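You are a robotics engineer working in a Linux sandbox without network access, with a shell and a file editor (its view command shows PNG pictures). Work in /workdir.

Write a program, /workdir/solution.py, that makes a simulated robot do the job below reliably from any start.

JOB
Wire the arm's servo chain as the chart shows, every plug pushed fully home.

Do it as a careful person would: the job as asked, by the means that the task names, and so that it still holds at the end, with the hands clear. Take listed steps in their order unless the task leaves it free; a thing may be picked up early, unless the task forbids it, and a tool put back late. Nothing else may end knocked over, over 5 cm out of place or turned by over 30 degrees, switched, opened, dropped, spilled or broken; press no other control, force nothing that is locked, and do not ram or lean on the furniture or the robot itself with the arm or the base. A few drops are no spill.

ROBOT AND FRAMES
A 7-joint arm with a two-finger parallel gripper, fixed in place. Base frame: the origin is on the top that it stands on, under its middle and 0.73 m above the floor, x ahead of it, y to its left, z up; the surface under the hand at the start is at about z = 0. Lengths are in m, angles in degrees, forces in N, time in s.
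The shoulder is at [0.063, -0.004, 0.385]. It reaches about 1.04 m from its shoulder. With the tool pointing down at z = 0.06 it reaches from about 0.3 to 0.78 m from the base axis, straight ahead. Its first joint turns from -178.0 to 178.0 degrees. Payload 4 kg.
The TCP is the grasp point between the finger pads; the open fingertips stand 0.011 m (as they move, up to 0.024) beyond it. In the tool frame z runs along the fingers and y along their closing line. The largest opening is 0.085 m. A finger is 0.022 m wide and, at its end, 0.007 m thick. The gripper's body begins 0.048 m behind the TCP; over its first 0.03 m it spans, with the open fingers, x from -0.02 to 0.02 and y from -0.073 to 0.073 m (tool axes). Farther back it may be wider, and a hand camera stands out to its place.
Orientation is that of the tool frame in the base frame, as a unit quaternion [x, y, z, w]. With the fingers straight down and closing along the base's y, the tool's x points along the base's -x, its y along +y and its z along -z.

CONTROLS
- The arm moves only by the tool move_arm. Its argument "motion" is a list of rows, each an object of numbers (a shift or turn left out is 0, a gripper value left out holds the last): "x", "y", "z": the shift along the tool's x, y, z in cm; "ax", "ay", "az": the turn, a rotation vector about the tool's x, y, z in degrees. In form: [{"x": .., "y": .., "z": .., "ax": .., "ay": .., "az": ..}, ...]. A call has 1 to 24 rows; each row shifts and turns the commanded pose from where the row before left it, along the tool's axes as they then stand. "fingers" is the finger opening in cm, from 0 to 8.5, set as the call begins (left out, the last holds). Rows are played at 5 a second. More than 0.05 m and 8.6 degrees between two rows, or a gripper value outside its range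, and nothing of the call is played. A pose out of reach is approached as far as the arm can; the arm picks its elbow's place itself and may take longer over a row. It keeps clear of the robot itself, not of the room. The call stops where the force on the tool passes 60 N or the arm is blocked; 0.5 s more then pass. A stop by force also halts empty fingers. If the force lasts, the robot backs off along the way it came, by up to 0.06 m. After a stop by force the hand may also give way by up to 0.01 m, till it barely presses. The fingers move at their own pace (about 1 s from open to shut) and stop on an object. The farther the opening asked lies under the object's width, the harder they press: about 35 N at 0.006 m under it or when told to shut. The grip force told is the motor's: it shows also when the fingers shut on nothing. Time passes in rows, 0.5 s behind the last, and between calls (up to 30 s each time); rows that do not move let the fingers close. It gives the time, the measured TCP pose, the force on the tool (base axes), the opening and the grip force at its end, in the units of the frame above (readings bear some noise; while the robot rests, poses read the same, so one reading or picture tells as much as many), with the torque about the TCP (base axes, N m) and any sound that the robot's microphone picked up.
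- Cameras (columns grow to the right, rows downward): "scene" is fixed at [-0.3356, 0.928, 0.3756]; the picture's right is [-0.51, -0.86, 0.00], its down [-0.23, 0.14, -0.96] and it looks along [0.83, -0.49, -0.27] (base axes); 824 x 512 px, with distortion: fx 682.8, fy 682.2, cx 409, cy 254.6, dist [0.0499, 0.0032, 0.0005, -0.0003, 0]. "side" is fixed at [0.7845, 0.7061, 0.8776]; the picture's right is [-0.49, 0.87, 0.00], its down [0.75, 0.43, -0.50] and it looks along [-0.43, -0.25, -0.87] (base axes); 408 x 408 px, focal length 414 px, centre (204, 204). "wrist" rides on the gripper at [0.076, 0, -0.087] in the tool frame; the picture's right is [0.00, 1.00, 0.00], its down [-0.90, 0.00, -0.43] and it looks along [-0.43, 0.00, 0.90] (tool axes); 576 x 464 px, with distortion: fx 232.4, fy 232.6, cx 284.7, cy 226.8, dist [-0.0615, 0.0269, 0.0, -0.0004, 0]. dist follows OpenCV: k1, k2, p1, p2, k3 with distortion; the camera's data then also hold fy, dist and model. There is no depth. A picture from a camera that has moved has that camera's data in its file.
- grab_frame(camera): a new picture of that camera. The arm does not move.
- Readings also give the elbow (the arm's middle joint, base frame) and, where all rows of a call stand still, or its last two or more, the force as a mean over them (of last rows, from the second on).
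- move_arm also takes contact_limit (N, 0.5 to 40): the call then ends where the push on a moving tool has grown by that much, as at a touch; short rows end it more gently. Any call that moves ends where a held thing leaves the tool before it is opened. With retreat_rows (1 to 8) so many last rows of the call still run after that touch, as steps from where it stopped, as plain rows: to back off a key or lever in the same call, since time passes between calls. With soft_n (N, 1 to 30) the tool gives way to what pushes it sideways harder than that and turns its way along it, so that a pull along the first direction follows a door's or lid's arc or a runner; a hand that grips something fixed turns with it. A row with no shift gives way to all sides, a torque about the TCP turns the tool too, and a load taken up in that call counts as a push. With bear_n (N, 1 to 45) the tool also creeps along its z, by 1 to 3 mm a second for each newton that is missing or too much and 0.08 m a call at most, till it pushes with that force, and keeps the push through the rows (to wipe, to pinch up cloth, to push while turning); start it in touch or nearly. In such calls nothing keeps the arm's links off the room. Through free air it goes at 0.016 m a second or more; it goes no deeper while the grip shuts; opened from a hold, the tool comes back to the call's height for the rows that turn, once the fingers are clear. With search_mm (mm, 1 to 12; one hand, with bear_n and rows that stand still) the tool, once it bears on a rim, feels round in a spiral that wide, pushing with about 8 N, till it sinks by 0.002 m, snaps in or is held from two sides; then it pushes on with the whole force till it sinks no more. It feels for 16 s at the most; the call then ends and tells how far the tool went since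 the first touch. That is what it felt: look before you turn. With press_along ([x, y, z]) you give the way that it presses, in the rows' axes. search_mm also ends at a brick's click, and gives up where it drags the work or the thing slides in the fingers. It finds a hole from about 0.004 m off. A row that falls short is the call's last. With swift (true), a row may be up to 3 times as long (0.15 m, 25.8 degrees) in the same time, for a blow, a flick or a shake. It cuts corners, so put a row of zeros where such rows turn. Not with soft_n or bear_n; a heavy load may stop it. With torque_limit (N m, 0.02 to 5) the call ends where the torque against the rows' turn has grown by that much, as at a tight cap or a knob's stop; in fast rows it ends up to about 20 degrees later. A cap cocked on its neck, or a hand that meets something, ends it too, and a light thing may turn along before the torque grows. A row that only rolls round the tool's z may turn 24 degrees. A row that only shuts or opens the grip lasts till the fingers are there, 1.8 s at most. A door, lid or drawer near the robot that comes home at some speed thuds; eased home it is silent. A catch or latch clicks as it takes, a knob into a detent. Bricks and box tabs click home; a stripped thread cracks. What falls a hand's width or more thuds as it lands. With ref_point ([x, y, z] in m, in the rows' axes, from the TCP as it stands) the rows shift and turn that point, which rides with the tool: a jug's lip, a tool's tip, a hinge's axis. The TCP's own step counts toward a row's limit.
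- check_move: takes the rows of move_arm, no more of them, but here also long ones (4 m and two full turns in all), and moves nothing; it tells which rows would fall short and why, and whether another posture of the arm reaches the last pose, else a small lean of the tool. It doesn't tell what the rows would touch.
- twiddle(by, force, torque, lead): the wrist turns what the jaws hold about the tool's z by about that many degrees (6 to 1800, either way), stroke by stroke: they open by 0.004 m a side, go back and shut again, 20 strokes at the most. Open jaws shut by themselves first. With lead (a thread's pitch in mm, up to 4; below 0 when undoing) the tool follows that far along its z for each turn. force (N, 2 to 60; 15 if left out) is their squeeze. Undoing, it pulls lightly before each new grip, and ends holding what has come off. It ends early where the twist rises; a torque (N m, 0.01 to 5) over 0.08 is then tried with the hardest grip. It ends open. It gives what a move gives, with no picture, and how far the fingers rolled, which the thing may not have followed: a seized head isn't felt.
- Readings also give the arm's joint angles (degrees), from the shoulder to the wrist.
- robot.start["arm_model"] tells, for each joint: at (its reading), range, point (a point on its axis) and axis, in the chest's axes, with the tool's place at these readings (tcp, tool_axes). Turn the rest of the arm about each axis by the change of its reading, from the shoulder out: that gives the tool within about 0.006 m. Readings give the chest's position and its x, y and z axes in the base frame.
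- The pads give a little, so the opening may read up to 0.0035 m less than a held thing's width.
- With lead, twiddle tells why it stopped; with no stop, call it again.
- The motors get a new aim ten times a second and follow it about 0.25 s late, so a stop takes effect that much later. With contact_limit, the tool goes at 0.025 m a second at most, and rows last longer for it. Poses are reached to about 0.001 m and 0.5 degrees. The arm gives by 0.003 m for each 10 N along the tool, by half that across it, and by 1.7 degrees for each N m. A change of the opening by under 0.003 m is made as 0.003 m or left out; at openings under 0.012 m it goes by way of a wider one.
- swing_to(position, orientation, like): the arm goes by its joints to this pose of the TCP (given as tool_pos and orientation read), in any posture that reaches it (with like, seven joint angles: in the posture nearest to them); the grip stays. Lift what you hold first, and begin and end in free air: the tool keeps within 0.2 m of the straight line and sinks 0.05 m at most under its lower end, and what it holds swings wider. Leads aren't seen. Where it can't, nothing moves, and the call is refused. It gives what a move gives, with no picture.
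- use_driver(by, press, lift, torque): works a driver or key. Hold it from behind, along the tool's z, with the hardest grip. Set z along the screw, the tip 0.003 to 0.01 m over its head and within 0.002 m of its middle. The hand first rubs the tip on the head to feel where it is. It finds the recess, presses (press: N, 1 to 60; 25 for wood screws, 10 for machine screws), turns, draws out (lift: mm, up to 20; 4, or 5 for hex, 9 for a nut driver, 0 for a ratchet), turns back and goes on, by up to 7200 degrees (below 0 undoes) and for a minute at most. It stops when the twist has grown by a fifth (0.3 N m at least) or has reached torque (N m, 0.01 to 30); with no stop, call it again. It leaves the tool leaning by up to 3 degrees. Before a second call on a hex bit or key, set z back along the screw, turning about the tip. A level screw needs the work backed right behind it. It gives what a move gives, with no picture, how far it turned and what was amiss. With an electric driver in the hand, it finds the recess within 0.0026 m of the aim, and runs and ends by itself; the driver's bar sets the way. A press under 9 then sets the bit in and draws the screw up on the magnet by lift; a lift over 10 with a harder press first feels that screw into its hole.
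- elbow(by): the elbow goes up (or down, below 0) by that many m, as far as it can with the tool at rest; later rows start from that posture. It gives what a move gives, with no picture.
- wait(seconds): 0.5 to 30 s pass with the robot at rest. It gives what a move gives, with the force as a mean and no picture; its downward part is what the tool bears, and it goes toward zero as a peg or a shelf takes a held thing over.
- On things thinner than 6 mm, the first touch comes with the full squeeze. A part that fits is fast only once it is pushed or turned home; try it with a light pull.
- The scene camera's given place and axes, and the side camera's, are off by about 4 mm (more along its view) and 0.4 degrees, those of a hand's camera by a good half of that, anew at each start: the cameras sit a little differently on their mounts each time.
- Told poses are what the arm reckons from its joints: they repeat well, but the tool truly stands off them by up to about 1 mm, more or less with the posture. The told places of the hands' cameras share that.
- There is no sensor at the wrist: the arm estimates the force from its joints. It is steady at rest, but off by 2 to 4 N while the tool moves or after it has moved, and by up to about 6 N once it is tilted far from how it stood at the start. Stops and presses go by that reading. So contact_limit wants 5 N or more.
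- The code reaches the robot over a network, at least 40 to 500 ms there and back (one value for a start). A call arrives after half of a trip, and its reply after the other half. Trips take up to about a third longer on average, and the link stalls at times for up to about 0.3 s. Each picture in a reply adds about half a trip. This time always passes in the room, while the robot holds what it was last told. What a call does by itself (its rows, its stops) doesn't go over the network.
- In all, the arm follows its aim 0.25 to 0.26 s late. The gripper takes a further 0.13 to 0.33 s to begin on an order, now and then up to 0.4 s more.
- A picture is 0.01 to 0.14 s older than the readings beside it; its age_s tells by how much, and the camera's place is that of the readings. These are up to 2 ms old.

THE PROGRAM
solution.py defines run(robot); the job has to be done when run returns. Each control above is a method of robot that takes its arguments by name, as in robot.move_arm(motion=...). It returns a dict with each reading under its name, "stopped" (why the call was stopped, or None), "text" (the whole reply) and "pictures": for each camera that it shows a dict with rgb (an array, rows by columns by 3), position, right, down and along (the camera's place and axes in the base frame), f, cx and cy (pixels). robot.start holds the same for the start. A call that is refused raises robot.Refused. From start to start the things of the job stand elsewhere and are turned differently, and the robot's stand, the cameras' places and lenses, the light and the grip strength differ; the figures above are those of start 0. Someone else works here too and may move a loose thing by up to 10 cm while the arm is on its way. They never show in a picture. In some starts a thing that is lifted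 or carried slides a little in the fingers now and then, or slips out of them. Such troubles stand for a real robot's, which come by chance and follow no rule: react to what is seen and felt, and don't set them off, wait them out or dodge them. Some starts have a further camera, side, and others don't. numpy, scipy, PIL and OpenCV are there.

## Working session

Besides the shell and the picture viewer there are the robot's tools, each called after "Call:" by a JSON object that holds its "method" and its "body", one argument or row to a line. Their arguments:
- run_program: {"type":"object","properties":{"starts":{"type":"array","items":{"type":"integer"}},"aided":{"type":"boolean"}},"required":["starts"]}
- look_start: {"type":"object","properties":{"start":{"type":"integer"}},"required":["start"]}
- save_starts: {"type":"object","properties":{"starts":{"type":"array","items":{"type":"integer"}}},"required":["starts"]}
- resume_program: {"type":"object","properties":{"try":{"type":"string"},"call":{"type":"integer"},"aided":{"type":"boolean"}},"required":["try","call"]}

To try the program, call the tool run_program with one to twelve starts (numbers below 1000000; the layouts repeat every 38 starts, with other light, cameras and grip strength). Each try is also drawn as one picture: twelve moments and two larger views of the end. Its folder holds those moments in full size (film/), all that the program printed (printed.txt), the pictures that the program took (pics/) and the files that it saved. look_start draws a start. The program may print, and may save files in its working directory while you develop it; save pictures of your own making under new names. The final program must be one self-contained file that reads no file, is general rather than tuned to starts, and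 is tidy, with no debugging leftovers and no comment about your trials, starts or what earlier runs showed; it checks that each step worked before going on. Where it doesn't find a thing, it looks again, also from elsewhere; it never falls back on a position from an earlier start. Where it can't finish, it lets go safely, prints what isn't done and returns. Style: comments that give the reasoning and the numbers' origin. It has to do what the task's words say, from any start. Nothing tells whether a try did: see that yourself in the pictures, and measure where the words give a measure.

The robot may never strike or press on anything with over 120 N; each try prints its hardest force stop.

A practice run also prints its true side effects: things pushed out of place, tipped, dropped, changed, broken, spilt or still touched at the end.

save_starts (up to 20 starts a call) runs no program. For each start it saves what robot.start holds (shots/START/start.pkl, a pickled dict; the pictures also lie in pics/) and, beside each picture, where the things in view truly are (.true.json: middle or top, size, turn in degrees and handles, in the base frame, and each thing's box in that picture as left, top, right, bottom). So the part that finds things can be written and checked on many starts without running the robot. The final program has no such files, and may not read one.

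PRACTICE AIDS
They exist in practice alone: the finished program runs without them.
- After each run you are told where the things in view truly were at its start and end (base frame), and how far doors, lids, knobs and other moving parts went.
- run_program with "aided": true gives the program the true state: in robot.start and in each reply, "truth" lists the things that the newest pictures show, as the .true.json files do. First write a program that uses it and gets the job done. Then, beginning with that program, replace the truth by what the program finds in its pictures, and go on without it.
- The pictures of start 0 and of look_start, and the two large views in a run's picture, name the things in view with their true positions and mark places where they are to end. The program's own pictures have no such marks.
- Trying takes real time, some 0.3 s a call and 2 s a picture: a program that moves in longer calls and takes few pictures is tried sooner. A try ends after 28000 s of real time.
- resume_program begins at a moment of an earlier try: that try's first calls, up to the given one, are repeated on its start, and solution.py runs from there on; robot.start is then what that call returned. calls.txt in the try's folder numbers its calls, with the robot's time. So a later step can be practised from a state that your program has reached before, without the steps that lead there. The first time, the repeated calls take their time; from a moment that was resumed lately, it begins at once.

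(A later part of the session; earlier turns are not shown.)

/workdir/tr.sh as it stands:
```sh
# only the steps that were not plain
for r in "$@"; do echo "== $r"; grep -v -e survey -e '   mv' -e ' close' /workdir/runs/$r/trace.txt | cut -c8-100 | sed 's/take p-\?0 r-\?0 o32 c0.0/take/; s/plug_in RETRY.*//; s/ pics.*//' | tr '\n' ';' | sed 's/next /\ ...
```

Call:
{"method": "run_program", "body": {
  "starts": [10],
  "aided": true
}}

```text
start 10: the program ran to its end; ended at 1633 s after 897 calls; force stops 0; side effects: none; picture: runs/021_start10/film.png
truly, at the start (base frame, m): power lead middle [0.632, 0.017, 0.003]; power plug middle [0.526, 0.026, 0.008], turned 72.0 degrees; power plug middle [0.542, 0.072, 0.008], turned 72.0 degrees; bus lead middle [0.645, 0.099, 0.003]; bus plug middle [0.545, 0.137, 0.008], turned 56.0 degrees; bus plug middle [0.571, 0.177, 0.008], turned 56.0 degrees; bus lead middle [0.608, 0.25, 0.003]; bus plug middle [0.504, 0.28, 0.008], turned 61.0 degrees; bus plug middle [0.528, 0.322, 0.008], turned 61.0 degrees; bus lead middle [0.613, 0.425, 0.003]; bus plug middle [0.512, 0.389, 0.008], turned 97.0 degrees; bus plug middle [0.506, 0.436, 0.008], turned 97.0 degrees; bus lead middle [0.563, 0.551, 0.003]; bus plug middle [0.456, 0.539, 0.008], turned 83.0 degrees; bus plug middle [0.462, 0.587, 0.008], turned 83.0 degrees; wiring chart middle [0.233, 0.185, 0.133], turned 93.0 degrees
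truly, at the end (base frame, m): power lead middle [0.528, 0.048, 0.02]; power plug middle [0.428, 0.005, 0.041], turned 90.0 degrees; power plug middle [0.428, 0.093, 0.041], turned 90.0 degrees; bus lead middle [0.52, 0.215, 0.024]; bus plug middle [0.426, 0.127, 0.042], turned 90.0 degrees; bus plug middle [0.426, 0.303, 0.042], turned 89.0 degrees; bus lead middle [0.524, 0.27, 0.022]; bus plug middle [0.426, 0.201, 0.042], turned 90.0 degrees; bus plug middle [0.426, 0.337, 0.042], turned 90.0 degrees; bus lead middle [0.521, 0.319, 0.025]; bus plug middle [0.425, 0.235, 0.042], turned 90.0 degrees; bus plug middle [0.425, 0.405, 0.042], turned 90.0 degrees; bus lead middle [0.528, 0.473, 0.022]; bus plug middle [0.425, 0.439, 0.042], turned 90.0 degrees; bus plug middle [0.425, 0.507, 0.042], turned 90.0 degrees; control board middle [0.405, 0.71, 0.005], turned 93.0 degrees
Looking again: the plug did not sit right in the fingers.
Looking again: the plug did not sit right in the fingers.
Looking again: the plug did not sit right in the fingers.
Looking again: the plug did not sit right in the fingers.
Looking again: the plug did not sit right in the fingers.
Looking again: the plug did not sit right in the fingers.
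Looking again: the plug did not sit right in the fingers.
The chain is wired, all plugs home.
```

```bash
cd /workdir; sh tr.sh 021_start10 | sed 's/take p[-0-9]* r0 o32 c0.0 w1[56].[0-9];//'; grep -B1 'SQ' runs/021_start10/trace.txt | grep mv | cut -c1-120 | head -4
```

```text
== 021_start10

1<-(128 66 8|-17); ERR (-12, 0);  pre#13 [-5 1 21 y-0 t102]; blocked; SQ1.1; sq#14 [-6 0 20 y-0 t100]; blocked; blocked; blocked; blocked; blocked;;
0<-(84 0 8|-10); ERR (-12, 0);  pre#22 [-5 1 21 y0 t102]; blocked; SQ1.2; sq#23 [-6 0 21 y-0 t98]; blocked; blocked; blocked; blocked; blocked;;
3<-(91 274 8|-30); ERR (-10, 0);  pre#31 [-5 0 21 y-0 t100]; blocked; SQ1.2; sq#32 [-6 1 21 y-0 t98]; blocked; blocked; stuck; home; afreshed;
6<-(111 317 8|-52); ERR (18, 0);  pre#40 [-5 1 24 y0 t72]; blocked; !stop3; SQ1.7; sq#41 [-5 1 22 y1 t82]; stuck; stuck; afreshed; stuck; afreshed; !pop;;
6<-(108 321 8|-52); ERR (-18, 0);  pre#49 [-6 1 21 y0 t108]; blocked; SQ1.8; sq#50 [-6 0 19 y-0 t103]; blocked; blocked; blocked; blocked; blocked;;
6<-(107 321 8|-52); take w15.9; shifted to (108.9 318.2 190.0|-52 -0 -0);
6<-(92 307 8|-49); ERR (12, 3);  pre#65 [-5 0 24 y0 t70]; stuck; !stop3; SQ2.4; sq#66 [-5 1 22 y-0 t80]; stuck; stuck; afreshed; home; afreshed;
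5<-(150 234 8|-32); ERR (25, 0); take p25 r0 o32 c0.5 w15.9 e32,0,0; pre#74 [-5 1 25 y-0 t65]; stuck; !stop3; SQ1.4; sq#75 [-5 0 22 y0 t82]; stuck; home; afreshed;
2<-(115 136 8|60); ERR (0, 7); take w15.9; pre#83 [-6 0 28]; blocked; !stop2; SQ2.4; sq#84 [-6 1 23]; home;
4<-(99 384 8|6); ERR (-12, 0);  pre#92 [-6 1 20 y-0 t102]; blocked; SQ1.2; sq#93 [-6 1 20 y-0 t99]; blocked; blocked; stuck;;
4<-(98 384 8|3); ERR (15, 0);  pre#101 [-6 -0 23 y-0 t75]; blocked; SQ-0.8; sq#102 [-6 0 20]; home;
7<-(83 416 8|-53); ERR (0, 0); take w15.9; pre#110 [-5 0 20]; home;
8<-(43 534 8|-7); ERR (0, 0); take w15.9; pre#118 [-6 1 22]; home;
9<-(46 579 8|-31); ERR (0, 0); take p6 r0 o32 c0.1 w15.9; pre#126 [-6 0 21]; home;
0<-(84 0 8|-9); ERR (-12, 0);  pre#134 [-6 1 20 y-0 t102]; blocked; SQ0.6; sq#135 [-6 1 20 y0 t98]; blocked; blocked; stuck; home; afreshed;
1<-(101 100 8|-48); ERR (-12, 0);  pre#143 [-5 1 21 y-0 t102]; blocked; SQ0.8; sq#144 [-5 0 20 y-0 t99]; blocked; blocked; stuck;;
1<-(101 100 8|-49); take w15.9; shifted to (102.7 97.5 189.9|-49 -0 -0);
1<-(85 86 8|-48); ERR (-12, 0);  pre#159 [-5 1 21 y-1 t102]; blocked; SQ0.9; sq#160 [-6 1 21 y-0 t99]; blocked; blocked; blocked; blocked; blocked;;
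1<-(85 86 8|-47); ERR (-12, 0);  pre#168 [-5 1 21 y0 t102]; blocked; SQ0.7; sq#169 [-5 0 20 y0 t98]; blocked; blocked; home;
  74.4    mv (56.7 88.0 25.4|0 0 0) at (56.7 88.2 30.7|0 -0 0) F [-3.1  0.  11.7] w 15.9  
 171.4    mv (57.1 0.0 24.7|0 0 0) at (57.6 -0.0 29.6|0 -0 0) F [-2.1 -1.5 11.4] w 15.9  
 268.4    mv (57.0 196.0 25.4|0 0 0) at (57.3 196.7 30.5|0 0 0) F [-3.6 -0.4 13.8] w 15.9  
 362.5    mv (56.8 332.0 24.9|-0 -0 -0) at (59.1 332.5 30.1|0 -0 0) F [-0.1 -0.8  9.3] w 15.9  
```

```bash
cd /workdir; ls; ls src dev runs | head -100; wc -l src/*.py; cat mk.sh
```

```text
dev
m.png
m1.png
mk.sh
pics
runs
shots
solution.py
src
start0
tr.sh
v
dev:
base.py
ev.py
geo.py
hook.py
lib.py
mont.py
rails.pkl
run_collect.py
sol.py
src_v14
sv.py
t1.py
t10.py
t11.py
t12.py
t13.py
t14.py
t15.py
t16.py
t17.py
t18.py
t19.py
t2.py
t20.py
t21.py
t3.py
t4.py
t5.py
t6.py
t7.py
t8.py
t9.py
x1.py
x2.py

runs:
003_start0
004_start0
005_start0
006_start0
007_start0
008_start0
008_start15
008_start28
008_start4
009_start0
009_start16
009_start23
009_start29
009_start3
009_start33
009_start6
009_start9
010_start0
010_start4
011_start0
011_start28
011_start4
012_start0
012_start1
012_start28
012_start4
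013_start0
014_start0
014_start1
014_start2
014_start3
015_start1
015_start2
015_start3
015_start5
016_start13
017_start11
017_start13
018_start10
018_start13
019_start13
020_start13
021_start10

src:
a_head.py
b_view.py
c_rail.py
d_plugs.py
e_arm.py
f_plan.py
g_job.py
   96 src/a_head.py
   60 src/b_view.py
  208 src/c_rail.py
  308 src/d_plugs.py
  149 src/e_arm.py
  253 src/f_plan.py
  497 src/g_job.py
 1571 total
cd /workdir
if [ "$1" = final ]; then cat src/[a-y]_*.py > solution.py; else cat src/[a-y]_*.py dev/hook.py > solution.py; fi
python -m pyflakes solution.py 2>/dev/null; python -c "import ast;ast.parse(open('solution.py').read())"
```

```bash
cd /workdir; cat src/a_head.py src/b_view.py src/c_rail.py
```

```text
"""Wire the servo chain: the red lead from the battery's DC to the controller's DC, then
white leads from BUS to 1 IN, 1 OUT to 2 IN, 2 OUT to 3 IN and 3 OUT to 4 IN.

The program finds the rail of modules, measures its sockets and reads the servos'
numbers. Before every plug it looks over the bench again, finds the plugs and follows
their cables in 3D, so that it knows which two belong together and what lies in the
fingers' way. It takes a plug from above, pushes it in level till it snaps, and checks.

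Units are m, N and rad. After the rail is found, all places are in the rail's frame:
its origin is on the bench under the battery's socket, x points out of the modules'
faces, y along the rail towards the servos, z up.
"""
import collections
import functools
import itertools
from dataclasses import dataclass, replace

import cv2
import numpy as np
from scipy import ndimage, optimize, special
from scipy.spatial import distance
from scipy.spatial.transform import Rotation

# The rail, as measured in rectified pictures of the hand camera.
MODULE_Y = np.array([0.0, 0.105, 0.213, 0.315, 0.417, 0.519])  # battery, controller, servos
MODULE_WIDTH = np.array([0.060, 0.075, 0.064, 0.064, 0.064, 0.064])
MODULE_DEPTH = 0.042
MODULE_TOP = 0.073
RAIL_FRONT = 0.014  # of its foot plate
RAIL_HALF = 0.32  # half of its length
SOCKET_Z = 0.042
SOCKET_Y = np.concatenate([[0.0], (MODULE_Y[1:, None] + [-0.017, 0.017]).ravel()])
DC_SOCKETS = (0, 1)
BUS_SOCKET = 2

# A plug, along its axis from the middle of its body towards the cable.
BODY_HALF = np.array([0.013, 0.008, 0.0075])
NOSE = {"white": 0.013, "red": 0.010}
SLEEVE_END = 0.021
CABLE_RADIUS = 0.002
CABLE_LENGTH = 0.335

UP = np.array([0.0, 0.0, 1.0])


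class Trouble(Exception):
    """A step failed in a way that the program cannot mend."""


def heading(angle):
    """Level unit vectors for angles about z."""
    return np.stack([np.cos(angle), np.sin(angle), np.zeros_like(angle)], axis=-1)


def wrap(angle):
    return (angle + np.pi) % (2 * np.pi) - np.pi


def ramp(value, low, high):
    """0 at low, 1 at high, straight in between."""
    return np.clip((value - low) / (high - low), 0.0, 1.0)


def grid(*axes):
    """All combinations of the values along these axes, one to a row."""
    return np.stack(np.meshgrid(*axes, indexing="ij"), axis=-1).reshape(-1, len(axes))


def spread(reach, step):
    """Evenly spaced values from -reach to reach."""
    count = int(round(reach / step))
    return step * np.arange(-count, count + 1)


def placed(poses, points):
    """Points of a model, shape (m, 3), put at level poses (x, y, angle), shape (..., 3)."""
    poses = np.asarray(poses, float)[..., None, :]
    cos, sin = np.cos(poses[..., 2]), np.sin(poses[..., 2])
    x = poses[..., 0] + cos * points[:, 0] - sin * points[:, 1]
    y = poses[..., 1] + sin * points[:, 0] + cos * points[:, 1]
    return np.stack([x, y, np.broadcast_to(points[:, 2], x.shape)], axis=-1)


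def seen_from(poses, points):
    """The inverse of placed: points in the frames of level poses."""
    poses = np.asarray(poses, float)[..., None, :]
    cos, sin = np.cos(poses[..., 2]), np.sin(poses[..., 2])
    dx, dy = points[:, 0] - poses[..., 0], points[:, 1] - poses[..., 1]
    x, y = cos * dx + sin * dy, cos * dy - sin * dx
    return np.stack([x, y, np.broadcast_to(points[:, 2], x.shape)], axis=-1)


def turn_z(angle):
    return Rotation.from_rotvec(angle * UP).as_matrix()


# ---------------------------------------------------------------------------- pictures

# Half of the outline of the gripper in the hand camera, fingers wide open, with a margin
# for the camera's mount: (column - cx) / f and (row - cy) / f, from the middle outwards.
HAND_OUTLINE = np.array([(0.0, 0.66), (0.29, 0.64), (0.44, 0.70), (0.47, 0.58), (0.32, 0.30),
                         (0.32, 0.11), (0.45, 0.11), (0.68, 0.33), (1.08, 0.43), (1.50, 0.80),
                         (1.50, 1.50), (0.0, 1.50)])


class View:
    """A picture with its camera, in the frame whose base pose is `frame` (x, y, angle).

    `mount` corrects the told camera: a shift and a rotation vector in its own axes.
    """

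    def __init__(self, picture, frame=(0.0, 0.0, 0.0), mount=np.zeros(6), on_hand=True):
        self.rgb = np.asarray(picture["rgb"], np.float32)
        told = Rotation.from_matrix([picture["right"], picture["down"], picture["along"]])
        position = np.asarray(picture["position"], float) + told.as_matrix().T @ mount[:3]
        self.position = seen_from(frame, position[None])[0]
        self.axes = (Rotation.from_rotvec(mount[3:]) * told).as_matrix() @ turn_z(frame[2])
        self.focal = np.array([picture["f"], picture.get("fy", picture["f"])])
        self.centre = np.array([picture["cx"], picture["cy"]])
        self.dist = np.asarray(picture.get("dist", np.zeros(5)), float)
        self.clear = np.ones(self.rgb.shape[:2], np.float32)
        if on_hand:
            for side in (-1, 1):
                outline = HAND_OUTLINE * (side, 1) * self.focal + self.centre
                cv2.fillPoly(self.clear, [outline.round().astype(np.int32)], 0.0)

    def project(self, points):
        """Pixels (column, row) of points; those behind the camera land far outside."""
        local = (np.asarray(points) - self.position) @ self.axes.T
        depth = np.maximum(local[..., 2], 1e-4)
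        x, y = np.clip(local[..., 0] / depth, -3, 3), np.clip(local[..., 1] / depth, -3, 3)
        k1, k2, p1, p2, k3 = self.dist
        r2 = x * x + y * y
        radial = 1 + r2 * (k1 + r2 * (k2 + r2 * k3))
        column = x * radial + 2 * p1 * x * y + p2 * (r2 + 2 * x * x)
        row = y * radial + p1 * (r2 + 2 * y * y) + 2 * p2 * x * y
        pixels = np.stack([column, row], axis=-1) * self.focal + self.centre
        return np.where(local[..., 2:] > 1e-3, pixels, -1e4)

    def sample(self, image, points):
        """The values of an image of this view at points, 0 outside the picture."""
        pixels = self.project(points).astype(np.float32)
        flat = pixels.reshape(-1, 2)
        count = len(flat)
        width = 1024  # remap takes no map with a side over 32767
        flat = np.pad(flat, ((0, -count % width), (0, 0))).reshape(-1, width, 2)
        values = cv2.remap(image, flat, None, cv2.INTER_LINEAR)
        return values.reshape(-1, *image.shape[2:])[:count].reshape(pixels.shape[:-1] + image.shape[2:])


def plane(origin, across, down, columns, rows):
    """Points of a flat patch: origin + columns[i] * across + rows[j] * down, at [j, i]."""
    return (np.asarray(origin, float) + columns[None, :, None] * np.asarray(across, float)
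            + rows[:, None, None] * np.asarray(down, float))


# ---------------------------------------------------------------------------- the rail

def hue_layers(view):
    """How yellow, blue, colourless and green each pixel is, and whether it is in view.

    Shares of the pixel's brightness are used, so that shade and sun count alike. The
    palest things are taken as white, against the camera's colour cast.
    """
    rgb = cv2.GaussianBlur(view.rgb, (0, 0), 1.0)
    paleness = rgb.min(axis=-1)
    white = np.median(rgb[paleness >= np.percentile(paleness, 97)], axis=0) + 1
    red, green, blue = np.moveaxis(rgb * white.mean() / white, -1, 0)
    total = red + green + blue + 30
    yellow = ramp((np.minimum(red, green) - blue) / total, 0.10, 0.20)
    bluish = ramp((blue - red) / total, 0.08, 0.18) * ramp((blue - green) / total, 0.02, 0.07)
    bench = ramp((green - red) / total, 0.015, 0.05) * ramp((green - blue) / total, -0.01, 0.02)
    grey = (1 - bench) * (1 - yellow) * (1 - bluish)
    layers = np.dstack([yellow, bluish, grey, bench]) * view.clear[..., None]
    return layers.astype(np.float32)


def rail_score(views, layers, poses):
    """How well the rail at each pose explains the pictures.

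    The chart shows the same row of colours, but only the real row has the bench in front.
    """
    def top(module):
        return grid(spread(0.016, 0.016) - MODULE_DEPTH / 2,
                    MODULE_Y[module] + spread(0.4, 0.2) * MODULE_WIDTH[module], [MODULE_TOP])

    parts = [top(0), top(1), np.vstack([top(m)[::2] for m in range(2, 6)]),
             grid([0.05, 0.10], np.linspace(0.0, 0.5, 8), [0.0])]
    total = np.zeros(len(poses))
    for view, layer in zip(views, layers):
        shares = []
        for index, part in enumerate(parts):
            points = placed(poses, part)
            found = view.sample(np.ascontiguousarray(layer[..., index]), points).sum(axis=1)
            visible = view.sample(view.clear, points).sum(axis=1)
            # Servos and bench that are out of the picture count half.
            benefit = 0.5 * (len(part) - visible) if index >= 2 else 0.0
            shares.append((found + benefit) / len(part))
        total += np.prod(shares, axis=0)
    return total


def find_rail(views):
    """The rail's rough base pose (x, y, angle) from its colours, or None."""
    layers = [hue_layers(view) for view in views]
    axis = spread(1.0, 0.008)  # all that the arm could reach
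    floor = plane((0, 0, MODULE_TOP), (1, 0, 0), (0, 1, 0), axis, axis)
    yellow = sum(view.sample(layer, floor)[..., 0] for view, layer in zip(views, layers))
    yellow = ndimage.uniform_filter(yellow, 4)
    seeds = floor[yellow > 0.6][:, :2]
    if not len(seeds):
        return None
    seeds = seeds[np.argsort(-yellow[yellow > 0.6])[:600]]
    angles = np.radians(np.arange(0, 360, 4.0))
    poses = np.column_stack([np.repeat(seeds, len(angles), axis=0), np.tile(angles, len(seeds))])
    poses[:, :2] += MODULE_DEPTH / 2 * heading(poses[:, 2])[:, :2]
    # The blue top beside the yellow one weeds out most poses cheaply.
    middle = placed(poses, np.array([[-MODULE_DEPTH / 2, MODULE_Y[1], MODULE_TOP]]))[:, 0]
    poses = poses[sum(view.sample(layer, middle)[:, 1] for view, layer in zip(views, layers)) > 0.5]
    if not len(poses):
        return None
    best = poses[np.argmax(rail_score(views, layers, poses))]
    poses = best + grid(spread(0.015, 0.003), spread(0.015, 0.003), np.radians(spread(5, 0.5)))
    score = rail_score(views, layers, poses)
    if score.max() < 0.25:
        return None
    return poses[score > 0.95 * score.max()].mean(axis=0)


FACE_PIXEL = 0.0005


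def socket_template(round_hole):
    """A socket's pale 21 x 16 mm plate with its dark hole, and 2 mm of the face round it."""
    y, z = np.abs(np.meshgrid(spread(0.0125, FACE_PIXEL), spread(0.010, FACE_PIXEL)))
    plate = ramp(np.maximum(y - 0.0105, z - 0.008), 0.0005, -0.0005)
    hole = np.hypot(y, z) - 0.0032 if round_hole else np.maximum(y - 0.0065, z - 0.0045)
    return cv2.GaussianBlur((plate * ramp(hole, -0.0005, 0.0005)).astype(np.float32), (0, 0), 1.2)


class FaceMap:
    """How much each place of the modules' face plane looks like a socket in one view."""

    def __init__(self, view, y_range=(-0.06, 0.60), z_reach=0.04):
        self.view = view
        self.y = np.arange(*y_range, FACE_PIXEL)
        self.z = SOCKET_Z + spread(z_reach, FACE_PIXEL)
        points = plane((0, 0, 0), (0, 1, 0), UP, self.y, self.z)
        # The plates are pale in all three colours, the yellow, blue and black faces are not.
        pale = view.sample(view.rgb, points).min(axis=-1)
        hidden = view.sample(view.clear, points) < 0.99
        self.match = []
        for round_hole in (False, True):
            template = socket_template(round_hole)
            margins = [(side // 2, side // 2) for side in template.shape]
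            match = np.pad(cv2.matchTemplate(pale, template, cv2.TM_CCOEFF_NORMED), margins)
            match[ndimage.maximum_filter(hidden, template.shape)] = 0.0
            self.match.append(match)

    def likeness(self, socket, points):
        """The match where the rays to these supposed places of a socket cut the plane."""
        eye = self.view.position
        cut = eye + (points - eye) * (eye[0] / (eye[0] - points[..., :1]))
        index = [(cut[..., 2] - self.z[0]) / FACE_PIXEL, (cut[..., 1] - self.y[0]) / FACE_PIXEL]
        return ndimage.map_coordinates(self.match[socket in DC_SOCKETS], index, order=1)

    def peak(self, socket, near, reach):
        """The best match within reach of a supposed place, or None if it is a poor one."""
        match = self.match[socket in DC_SOCKETS]
        eye = self.view.position
        cut = eye + (near - eye) * (eye[0] / (eye[0] - near[0]))
        inside = np.outer(np.abs(self.z - cut[2]) <= reach, np.abs(self.y - cut[1]) <= reach)
        row, column = np.unravel_index(np.argmax(match * inside), match.shape)
        if not inside[row, column] or match[row, column] < 0.6:
            return None
        around = match[row - 1:row + 2, column - 1:column + 2]
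        if around.max() > match[row, column] or around.min() <= 0:
            return None

        def vertex(before, middle, after):
            return 0.5 * (before - after) / min(before - 2 * middle + after, -1e-6) * FACE_PIXEL

        return np.array([0.0, self.y[column] + vertex(*around[1]), self.z[row] + vertex(*around[:, 1])])


def socket_point(socket):
    return np.array([0.0, SOCKET_Y[socket], SOCKET_Z])


def measure_rail(pictures, rough):
    """The rail's exact base pose and the hand camera's mount error, or None.

    The pictures are taken with the hand turned both ways, so an error of the mount
    shifts the sockets differently in each and can be told from a shift of the rail.
    """
    sockets = np.array([socket_point(k) for k in range(len(SOCKET_Y))])
    frame = np.asarray(rough, float)
    for reach in (0.024, 0.004):
        faces = [FaceMap(View(picture, frame)) for picture in pictures]
        # Shifts of both ends of the rail out of the plane, and of the whole along it.
        ends = grid(*[spread(reach, reach / 12)] * 3)
        poses = np.column_stack([ends[:, 0], ends[:, 2], (ends[:, 0] - ends[:, 1]) / SOCKET_Y[-1]])
        supposed = placed(poses, sockets)
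        score = sum(np.maximum(face.likeness(k, supposed[:, k]), 0) ** 2
                    for face in faces for k in range(len(sockets)))
        best = poses[np.argmax(score)]
        frame = np.append(placed(frame, best[None] * (1, 1, 0))[0, :2], frame[2] + best[2])
    sightings = []
    for picture in pictures:
        face = FaceMap(View(picture, frame))
        peaks = {k: face.peak(k, point, 0.005) for k, point in enumerate(sockets)}
        found = [k for k, peak in peaks.items() if peak is not None]
        if found:
            pixels = face.view.project(np.array([peaks[k] for k in found]))
            sightings.append((dict(picture, rgb=np.zeros((1, 1, 3))), found, pixels))
    seen = {k for _, found, _ in sightings for k in found}
    # A row shifted by one socket or one servo would leave those at its ends unseen.
    if len(sightings) < 3 or len(seen) < len(sockets) - 2 or not seen & set(DC_SOCKETS):
        return None
    usual_error = np.repeat([0.002, 0.004], 3)  # of the mount, in m and rad, from the robot's data

    def misfit(unknown):
        errors = [View(picture, unknown[:3], unknown[3:], on_hand=False).project(sockets[found]) - pixels
                  for picture, found, pixels in sightings]
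        return np.concatenate([2 * np.vstack(errors).ravel(), unknown[3:] / usual_error])

    fit = optimize.least_squares(misfit, np.append(frame, np.zeros(6)), loss="soft_l1", x_scale=0.001)
    return fit.x[:3], fit.x[3:]


# The numbers on the servos' tops as pen strokes, in mm to the right and down from the middle.
DIGIT_STROKES = {
    1: [[(-7, -7), (0, -11), (0, 11)], [(-7, 11), (7, 11)]],
    2: [[(-7, -7), (-4, -11), (3, -11), (6, -7), (5, -2), (-5, 7), (-7, 11), (7, 11)]],
    3: [[(-7, -7), (-4, -11), (3, -11), (6, -7), (4, -2), (-2, 0), (5, 2), (7, 6), (4, 11),
         (-4, 11), (-7, 7)]],
    4: [[(4, 12), (4, -11), (2, -11), (-8, 5), (9, 5)]],
}


def read_servo_numbers(views):
    """The servos' numbers in the order in which they stand, or None if unreadable."""
    templates = []
    for strokes in DIGIT_STROKES.values():
        image = np.zeros((33, 25), np.uint8)
        cv2.polylines(image, [np.array(s, np.int32) + (12, 16) for s in strokes], False, 255, 3)
        templates.append(cv2.GaussianBlur(image.astype(np.float32), (0, 0), 1.2))
    likeness = np.zeros((4, 4))
    for servo, middle in enumerate(MODULE_Y[2:]):
        # The number stands on the top's left half, beside the horn.
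        points = plane((-MODULE_DEPTH / 2, middle - 0.017, MODULE_TOP), (0, 1, 0), (1, 0, 0),
                       spread(0.016, 0.001), spread(0.020, 0.001))
        for view in views:
            if view.sample(view.clear, points).min() > 0.99:
                patch = view.sample(view.rgb, points).mean(axis=-1)
                match = [cv2.matchTemplate(patch, t, cv2.TM_CCOEFF_NORMED).max() for t in templates]
                likeness[servo] = np.maximum(likeness[servo], match)
    servos, digits = optimize.linear_sum_assignment(-likeness)
    # Three clear numbers settle the fourth.
    if np.sort(likeness[servos, digits])[1] < 0.6:
        return None
    return [int(digit) + 1 for digit in digits]
```

```bash
cd /workdir; cat src/d_plugs.py src/e_arm.py
```

```text
# ---------------------------------------------------------------------------- the plugs

def lead_evidence(view):
    """For each colour of lead, two layers: how much a pixel looks like it, and counts."""
    red, green, blue = np.moveaxis(np.log(cv2.GaussianBlur(view.rgb, (0, 0), 0.6) + 10), -1, 0)
    side = 2 * int(0.025 * view.focal[0] / view.position[2]) + 1
    square = np.ones((side, side), np.uint8)

    def above_ground(image):
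        """What stands out from its surroundings and is under 50 mm wide."""
        return image - cv2.morphologyEx(cv2.GaussianBlur(image, (0, 0), 2.0), cv2.MORPH_OPEN, square)

    # Differences of logarithms depend neither on the light nor on a colour cast.
    # The red lead is 0.8 to 1.1 redder than the bench, a white one 0.3, a brown floor 0.45.
    redder = red - green - np.percentile(red - green, 15)
    is_red = ramp(redder, 0.45, 0.8) * ramp(above_ground(redder), 0.1, 0.25)
    near_red = cv2.dilate(is_red, np.ones((5, 5), np.uint8))
    # Paler and less green than the bench: 0.3 on a plug's top, 0.17 on its shaded side.
    is_white = ramp(above_ground((red + blue) / 2 - 0.8 * green), 0.07, 0.2) * (1 - near_red)
    # Where a lead of the other colour shows, it may hide this one.
    return {"white": np.dstack([is_white, view.clear * (1 - near_red)]),
            "red": np.dstack([is_red, view.clear * (1 - is_white)])}


class Evidence:
    """What several views of the same still scene say about leads of one colour."""

    def __init__(self, views, colour):
        self.views, self.colour = views, colour
        self.layers = [lead_evidence(view)[colour] for view in views]

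    def at(self, points):
        """Likeness and weight at points, a row for each view; the pale rail tells nothing."""
        values = []
        for view, layers in zip(self.views, self.layers):
            found = view.sample(layers, points)
            if self.colour == "white":
                eye = view.position
                foot = eye + (points - eye) * (eye[2] / (eye[2] - points[..., 2:]))
                found[..., 1] *= (foot[..., 0] > RAIL_FRONT) | (np.abs(foot[..., 1] - 0.26) > RAIL_HALF)
            values.append(found)
        return np.moveaxis(np.array(values), -1, 0)


@dataclass(eq=False)
class Plug:
    colour: str
    pose: np.ndarray  # of the body's middle, as a tool's pose; its x points to the cable
    fit: float = 1.0
    socket: int = None

    @property
    def axes(self):
        return tool_axes(self.pose) @ FINGERS_DOWN

    def point(self, along):
        return self.pose[:3] + np.multiply.outer(along, self.axes[:, 0])


def outside_box(eyes, rays, middle, axes, half):
    """How far each ray passes outside a box (below 0: through it), by separating axes."""
    rays, offsets = rays @ axes, (eyes - middle) @ axes
    gaps = []
    for i, j in ((0, 1), (1, 2), (2, 0)):
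        a, b = rays[:, i], rays[:, j]
        gap = np.abs(offsets[:, i] * b - offsets[:, j] * a) - half[i] * np.abs(b) - half[j] * np.abs(a)
        gaps.append(gap / (np.hypot(a, b) + 1e-9))
    return np.max(gaps, axis=0)


GLARE = 0.0004  # by so much a bright thing looks wider on each side


class Outline:
    """The rays of all views round one place, to compare a plug's outline with."""

    def __init__(self, evidence, middle, pixel):
        self.colour = evidence.colour
        square = grid(spread(0.032, pixel), spread(0.032, pixel), [0.0])
        points = middle + square[np.linalg.norm(square, axis=1) < 0.032]
        likeness, weight = evidence.at(points)
        view, point = np.nonzero(weight > 0.5)
        self.likeness = likeness[view, point]
        self.eyes = np.array([v.position for v in evidence.views])[view]
        self.rays = points[point] - self.eyes
        self.rays /= np.linalg.norm(self.rays, axis=1, keepdims=True)
        self.area = pixel ** 2

    def gaps(self, pose, rays=slice(None)):
        """How far the rays pass outside the body with its sleeve, and outside the nose."""
        plug = Plug(self.colour, pose)
        axes = plug.axes
        body, sleeve, nose = (outside_box(self.eyes[rays], self.rays[rays], plug.point(along), axes, half)
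                              for along, half in ((0.0, BODY_HALF), (0.017, (0.004, 0.0035, 0.0035)),
                                                  (-0.0195, (0.0065, 0.006, 0.004))))
        return np.minimum(body, sleeve), nose

    def near(self, pose, reach=0.004):
        """The rays within reach of the outline. The metal nose is now bright, now dark."""
        gap, nose = self.gaps(pose)
        return gap, (gap < reach) & ((nose > 0.001) | (gap < 0) | (self.colour == "red"))

    def contrast(self, pose):
        """How much more the inside of the outline looks like a lead than its surroundings."""
        gap, near = self.near(pose)
        inside, around = self.likeness[near & (gap < -0.001)], self.likeness[near & (gap > 0.0015)]
        if min(len(inside), len(around)) * self.area < 1.5e-4:  # half of what one view gives
            return 0.0
        return inside.mean() - 0.7 * around.mean()

    def fitted(self, pose, flat=False):
        """The pose near this one whose outline runs along the most edges.

        Where another white thing touches the plug in a view, there is no edge, and that
        stretch pulls neither way. With `flat` the plug is taken to lie on the bench.
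        """
        free = [0, 1, 3] if flat else list(range(6))
        unit = np.repeat([0.001, 0.07], 3)[free]
        lying = np.array([0, 0, BODY_HALF[2], 0, 0, 0])

        def posed(scaled):
            whole = lying.copy()
            whole[free] = scaled * unit
            return whole

        scaled = pose[free] / unit
        for blur in (0.0018, 0.001):
            rays = np.nonzero(self.near(posed(scaled), 3.5 * blur)[1])[0]
            likeness = self.likeness[rays]

            def misfit(scaled, rays=rays, likeness=likeness, blur=blur):
                gap = (self.gaps(posed(scaled), rays)[0] - GLARE) / blur
                edges = (likeness - 0.5) @ (-gap * np.exp(-gap ** 2 / 2))
                holes = (1 - likeness) @ special.expit(-3 * gap - 3)
                unusual = (posed(scaled) - lying)[[2, 4, 5]] / (0.01, 0.12, 0.08)
                return (holes - edges) * self.area / 0.001 ** 2 + unusual @ unusual

            scaled = optimize.minimize(misfit, scaled, method="L-BFGS-B",
                                       options={"maxiter": 12, "eps": 0.01, "ftol": 1e-4}).x
        pose = posed(scaled)
        return np.concatenate([pose[:3], wrap(pose[3:])])

    def plug_near(self, pose):
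        """The plug near this pose. Nearly all lie flat, and so they are fitted best."""
        flat = self.fitted(pose, flat=True)
        if self.contrast(flat) < 0.92:
            free = self.fitted(pose)
            again = self.fitted(free, flat=True)
            flat = max(flat, again, key=self.contrast)
            if self.contrast(free) > self.contrast(flat) + 0.05:
                return Plug(self.colour, free, self.contrast(free))
        return Plug(self.colour, flat, self.contrast(flat))


def find_plugs(evidence, x_range=(0.015, 0.42), y_range=(-0.13, 0.72)):
    """The loose plugs of the evidence's colour, the clearest first."""
    cell = 0.002
    heights = np.array([0.0075, 0.016, 0.025, 0.034, 0.043])
    xs, ys = np.arange(*x_range, cell), np.arange(*y_range, cell)
    points = grid(xs, ys, heights).reshape(len(xs), len(ys), len(heights), 3)
    likeness, weight = evidence.at(points)
    # Only a plug's body is solid over 10 mm in all views that see the place.
    solid = (1 - (1 - likeness) * weight).min(axis=0) * (weight.sum(axis=0) > 0.9)
    solid = ndimage.uniform_filter(solid, (5, 5, 1))
    # More views, a wider blob and a lower place make the likelier middle.
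    rank = (solid + 0.3 * ndimage.uniform_filter(solid, (5, 5, 1)) - 2 * heights
            + 0.1 * np.minimum(weight.sum(axis=0), 2))
    peaks = (solid > 0.75) & (rank == ndimage.maximum_filter(rank, (7, 7, 3)))
    plugs = []
    for seed in points[peaks][np.argsort(-rank[peaks])][:40]:
        if any(np.linalg.norm((seed - plug.pose[:3])[:2]) < 0.012 for plug in plugs):
            continue
        outline = Outline(evidence, seed, 0.0015)
        best = max((np.array([*seed, yaw, 0, 0]) for yaw in np.radians(np.arange(0, 180, 15))),
                   key=outline.contrast)
        if outline.contrast(best) < 0.3:
            continue
        ways = [outline.plug_near(best + (0, 0, 0, turn, 0, 0)) for turn in (0, np.pi)]
        if max(plug.fit for plug in ways) < 0.55:
            continue
        # The end that a cable leaves from is the tail.
        costs = [Trace(evidence, plug, 0.06, beam=100).cost[-1].min() for plug in ways]
        plug = ways[np.argmin(np.array(costs) - 20 * np.array([plug.fit for plug in ways]))]
        if min(costs) < 12 and plug.fit > 0.55:
            plugs.append(plug)
    kept = []
    for plug in sorted(plugs, key=lambda plug: -plug.fit):
        if all(np.linalg.norm(plug.pose[:3] - other.pose[:3]) > 0.014 for other in kept):
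            kept.append(plug)
    return kept


# ---------------------------------------------------------------------------- the cables

TRACE_STEP = 0.005
UNPAIRED = 25.0  # the cost of a plug left without a mate; a cable costs 7 to 25


class Trace:
    """The likeliest ways that a cable takes from a plug, by a beam search in 3D."""

    # Turns to the side and up in one step; the tightest is a bend of 10 mm radius.
    TURNS = np.radians(grid([-28, -16, -7, 0, 7, 16, 28], [-16, -6, 0, 6, 16]))

    def __init__(self, evidence, plug, length, beam=500):
        state = np.array([[*plug.point(SLEEVE_END), plug.pose[3], -plug.pose[4]]])
        self.states, self.cost, self.parent = [state], [np.zeros(1)], [np.zeros(1, int)]
        bending = 0.25 * (self.TURNS ** 2).sum(axis=1) / np.radians(16) ** 2
        for _ in range(round(length / TRACE_STEP)):
            angles = (state[:, None, 3:] + self.TURNS).reshape(-1, 2)
            parent = np.repeat(np.arange(len(state)), len(self.TURNS))
            points = state[parent, :3] + TRACE_STEP * self.direction(angles)
            likeness, weight = evidence.at(points)
            # A place that no view sees costs as much as a faint stretch of cable.
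            unlike = ((-np.log(0.04 + 0.96 * likeness) * weight).sum(axis=0) + 0.15) / (weight.sum(axis=0) + 0.15)
            # A cable sags, but sinks below the bench only past its edge, 0.24 m out or more.
            sunk = np.maximum(CABLE_RADIUS - points[:, 2], 0) * np.where(points[:, 0] < 0.24, 400, 10)
            cost = self.cost[-1][parent] + np.tile(bending, len(state)) + unlike + sunk + np.abs(points[:, 2])
            state = np.column_stack([points, angles])
            # Keep the best of each kind, or near copies of one way crowd out the others.
            order = np.argsort(cost)[:12 * beam]
            kinds = np.round(state[order] / (0.0025, 0.0025, 0.004, 0.25, 0.35)) @ 1000.0 ** np.arange(-2, 3)
            keep = order[np.sort(np.unique(kinds, return_index=True)[1])[:beam]]
            state = state[keep]
            self.states.append(state)
            self.cost.append(cost[keep])
            self.parent.append(parent[keep])

    @staticmethod
    def direction(angles):
        return heading(angles[:, 0]) * np.cos(angles[:, 1:]) + UP * np.sin(angles[:, 1:])

    def path(self, step, index):
        """The points from the plug to one state of one step."""
        points = []
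        for k in range(step, -1, -1):
            points.append(self.states[k][index, :3])
            index = self.parent[k][index]
        return np.array(points[::-1])

    def joined(self, other):
        """The cost and the points of the best cable that goes on to the other trace's plug.

        All cables are equally long. That tells them apart where they run side by side.
        """
        best = np.inf, None
        whole = round(CABLE_LENGTH / TRACE_STEP)
        for steps in range(whole - 4, whole + 5):
            mine, theirs = steps // 2, steps - steps // 2
            ends = [np.column_stack([s[:, :3] / 0.002, sign * self.direction(s[:, 3:]) / 0.3])
                    for s, sign in ((self.states[mine], 1), (other.states[theirs], -1))]
            cost = (distance.cdist(*ends, "sqeuclidean") + self.cost[mine][:, None] + other.cost[theirs]
                    + 0.5 * (steps - whole) ** 2)
            i, j = np.unravel_index(np.argmin(cost), cost.shape)
            if cost[i, j] < best[0]:
                best = cost[i, j], np.vstack([self.path(mine, i), other.path(theirs, j)[-2::-1]])
        return best


@dataclass(eq=False)
class Lead:
    plugs: tuple
    cable: np.ndarray  # from the first plug's sleeve to the second's
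    cost: float

    def cable_from(self, plug):
        return self.cable if plug is self.plugs[0] else self.cable[::-1]

    def mate(self, plug):
        return self.plugs[plug is self.plugs[0]]

    @property
    def sockets(self):
        return {plug.socket for plug in self.plugs} - {None}

    def lies_like(self, other):
        gaps = distance.cdist(*([plug.pose[:3] for plug in lead.plugs] for lead in (self, other)))
        return gaps.min(axis=1).max() < 0.006


def pair_up(evidence, plugs, known):
    """The leads that explain the plugs best, taken all together.

    Where two readings are about as good, a lead that was known to lie so keeps its ends.
    """
    traces = [Trace(evidence, plug, CABLE_LENGTH / 2 + 2 * TRACE_STEP) for plug in plugs]
    leads, costs = {}, {}
    for i, j in itertools.combinations(range(len(plugs)), 2):
        cost, cable = traces[i].joined(traces[j])
        lead = leads[i, j] = Lead((plugs[i], plugs[j]), cable, cost)
        costs[i, j] = cost - 10 * any(lead.lies_like(other) for other in known)

    @functools.cache
    def best(rest):
        if not rest:
            return 0.0, []
        first, others = rest[0], rest[1:]
        cost, pairs = best(others)
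        # What is in a socket is a plug for certain, and has a mate somewhere.
        choices = [(cost + UNPAIRED * (1 if plugs[first].socket is None else 2), pairs)]
        for other in others:
            cost, pairs = best(tuple(k for k in others if k != other))
            choices.append((cost + costs[first, other], pairs + [(first, other)]))
        return min(choices)

    return [leads[pair] for pair in best(tuple(range(len(plugs))))[1]]
# ---------------------------------------------------------------------------- the arm

# A pose of the tool is (x, y, z, yaw, pitch, roll). At zero angles the fingers point down
# and the camera is on the +x side. Pitch leans the hand towards the camera's side, and
# roll then leans it about the level line that a held plug lies along.
FINGERS_DOWN = np.diag([1.0, -1.0, -1.0])
CAMERA_IN_TOOL = np.array([0.076, 0.0, -0.087])
CAMERA_TILT = np.radians(25.5)  # of its view, towards the fingers
WIDE_OPEN = 0.085


def tool_axes(pose):
    return Rotation.from_euler("ZXY", [pose[3], pose[5], pose[4]]).as_matrix() @ FINGERS_DOWN


def shifted(pose, shift):
    return np.concatenate([pose[:3] + shift, pose[3:]])


def camera_pose(eye, yaw=0.0, pitch=0.0):
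    """The tool pose that puts the hand camera at eye."""
    pose = np.array([*eye, yaw, pitch, 0.0])
    return shifted(pose, -tool_axes(pose) @ CAMERA_IN_TOOL)


class Arm:
    """Moves the tool between poses of the working frame and keeps the last readings."""

    def __init__(self, robot):
        self.robot = robot
        self.frame = np.zeros(3)
        self.mount = np.zeros(6)
        self.reply = robot.start
        self.heard = []
        model = robot.start["arm_model"]
        points = np.array(model["point"])
        self.shoulder_in_base = points[1] + robot.start["chest position"]
        self.hand_length = np.linalg.norm(points[5] - model["tcp"])
        # 12 mm short of a straight elbow, where the arm still follows well in all directions.
        self.stretch = (np.linalg.norm(points[3] - points[1])
                        + np.linalg.norm(points[5] - points[3]) - 0.012)
        self.goal = np.zeros(6)
        self.goal = self.pose

    def use_frame(self, frame):
        """Work in the frame at this base pose from now on."""
        in_base = placed(self.frame, self.goal[None, :3])
        yaw = self.goal[3] + self.frame[2] - frame[2]
        self.goal = np.array([*seen_from(frame, in_base)[0], yaw, *self.goal[4:]])
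        self.frame = np.asarray(frame, float)
        # Count the yaw so that turning it to 0 keeps the last joint off its stops.
        ahead = self.last_joint(np.array([0.0, SOCKET_Y[5], 0.0, 0.0]))
        self.goal[3] += ahead - wrap(ahead)

    @property
    def pose(self):
        """The measured pose; `goal` is the commanded one, which the next rows start from."""
        position = seen_from(self.frame, np.array([self.reply["tool_pos"]]))[0]
        axes = turn_z(-self.frame[2]) @ Rotation.from_quat(self.reply["orientation"]).as_matrix()
        yaw, roll, pitch = Rotation.from_matrix(axes @ FINGERS_DOWN).as_euler("ZXY")
        return np.array([*position, self.goal[3] + wrap(yaw - self.goal[3]), pitch, roll])

    @property
    def force(self):
        return turn_z(-self.frame[2]) @ self.reply["ft_force"]

    @property
    def opening(self):
        return self.reply["grip_width"]

    @property
    def shoulder(self):
        return seen_from(self.frame, self.shoulder_in_base[None])[0]

    def overreach(self, pose):
        """By how much a pose lies beyond the arm's stretch (below 0: within it)."""
        wrist = pose[:3] - self.hand_length * tool_axes(pose)[:, 2]
        return np.linalg.norm(wrist - self.shoulder) - self.stretch

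    def last_joint(self, pose):
        """The last joint's angle at a pose: it follows the yaw less the arm's bearing."""
        start, end = (p[:2] - self.shoulder[:2] for p in (self.goal, pose))
        swing = wrap(np.arctan2(end[1], end[0]) - np.arctan2(start[1], start[0]))
        return np.radians(self.reply["joint angles"][6]) + pose[3] - self.goal[3] - swing

    def reaches(self, pose):
        return self.overreach(pose) <= 0 and abs(self.last_joint(pose)) < np.radians(165)

    def drawn_in(self, pose):
        """The pose, shifted level towards the shoulder as far as it takes to reach it."""
        while self.overreach(pose) > 0:
            inward = (self.shoulder - pose[:3]) * (1, 1, 0)
            pose = shifted(pose, 0.005 * inward / np.linalg.norm(inward))
        return pose

    def move(self, *poses, step=0.04, fingers=None, contact_limit=None, rest=0, pressing=False):
        """Go through the poses in straight lines; False if the arm was stopped.

        Rows are relative, so small errors add up. Unless the arm is `pressing` and gives
        way, a part of what it is off by is therefore taken into account.
        """
        rows, here = [], self.goal
        for pose in poses:
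            change = pose - here
            # A row may hold 0.05 m and 8.6 degrees.
            count = int(max(np.linalg.norm(change[:3]) / step, np.abs(change[3:]).sum() / 0.14)) + 1
            for _ in range(count):
                axes, there = tool_axes(here), here + change / count
                shift = 100 * axes.T @ (there - here)[:3]
                turn = Rotation.from_matrix(axes.T @ tool_axes(there)).as_rotvec(degrees=True)
                rows.append(dict(zip(("x", "y", "z", "ax", "ay", "az"), map(float, [*shift, *turn]))))
                here = there
        rows += [{"x": 0.0}] * rest
        options = {}
        if fingers is not None:
            options["fingers"] = float(100 * fingers)
        if contact_limit is not None:
            options["contact_limit"] = contact_limit
        self.heard = []
        for first in range(0, len(rows), 24):
            self.reply = self.robot.move_arm(motion=rows[first:first + 24], **options)
            self.heard += [line for line in self.reply["text"].splitlines() if line.startswith("heard")]
            if self.reply["stopped"]:
                self.goal = self.pose
                return False
        self.goal = here
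        if poses and not pressing:
            self.goal = here + 0.3 * (self.pose - here)
        return True

    def grip(self, opening):
        return self.move(fingers=opening, rest=1)

    def withdraw(self):
        """Let go of anything held and rise, gently, to above the modules."""
        self.goal = self.pose
        self.grip(max(self.opening, 0.026))
        self.move(shifted(self.goal, max(0.19 - self.goal[2], 0.0) * UP), contact_limit=10)

    def hears(self, sound):
        return any(sound in line for line in self.heard)

    def picture(self):
        return self.robot.grab_frame(camera="wrist")["pictures"]["wrist"]

    def look(self, on_hand=True):
        return View(self.picture(), self.frame, self.mount, on_hand)
```

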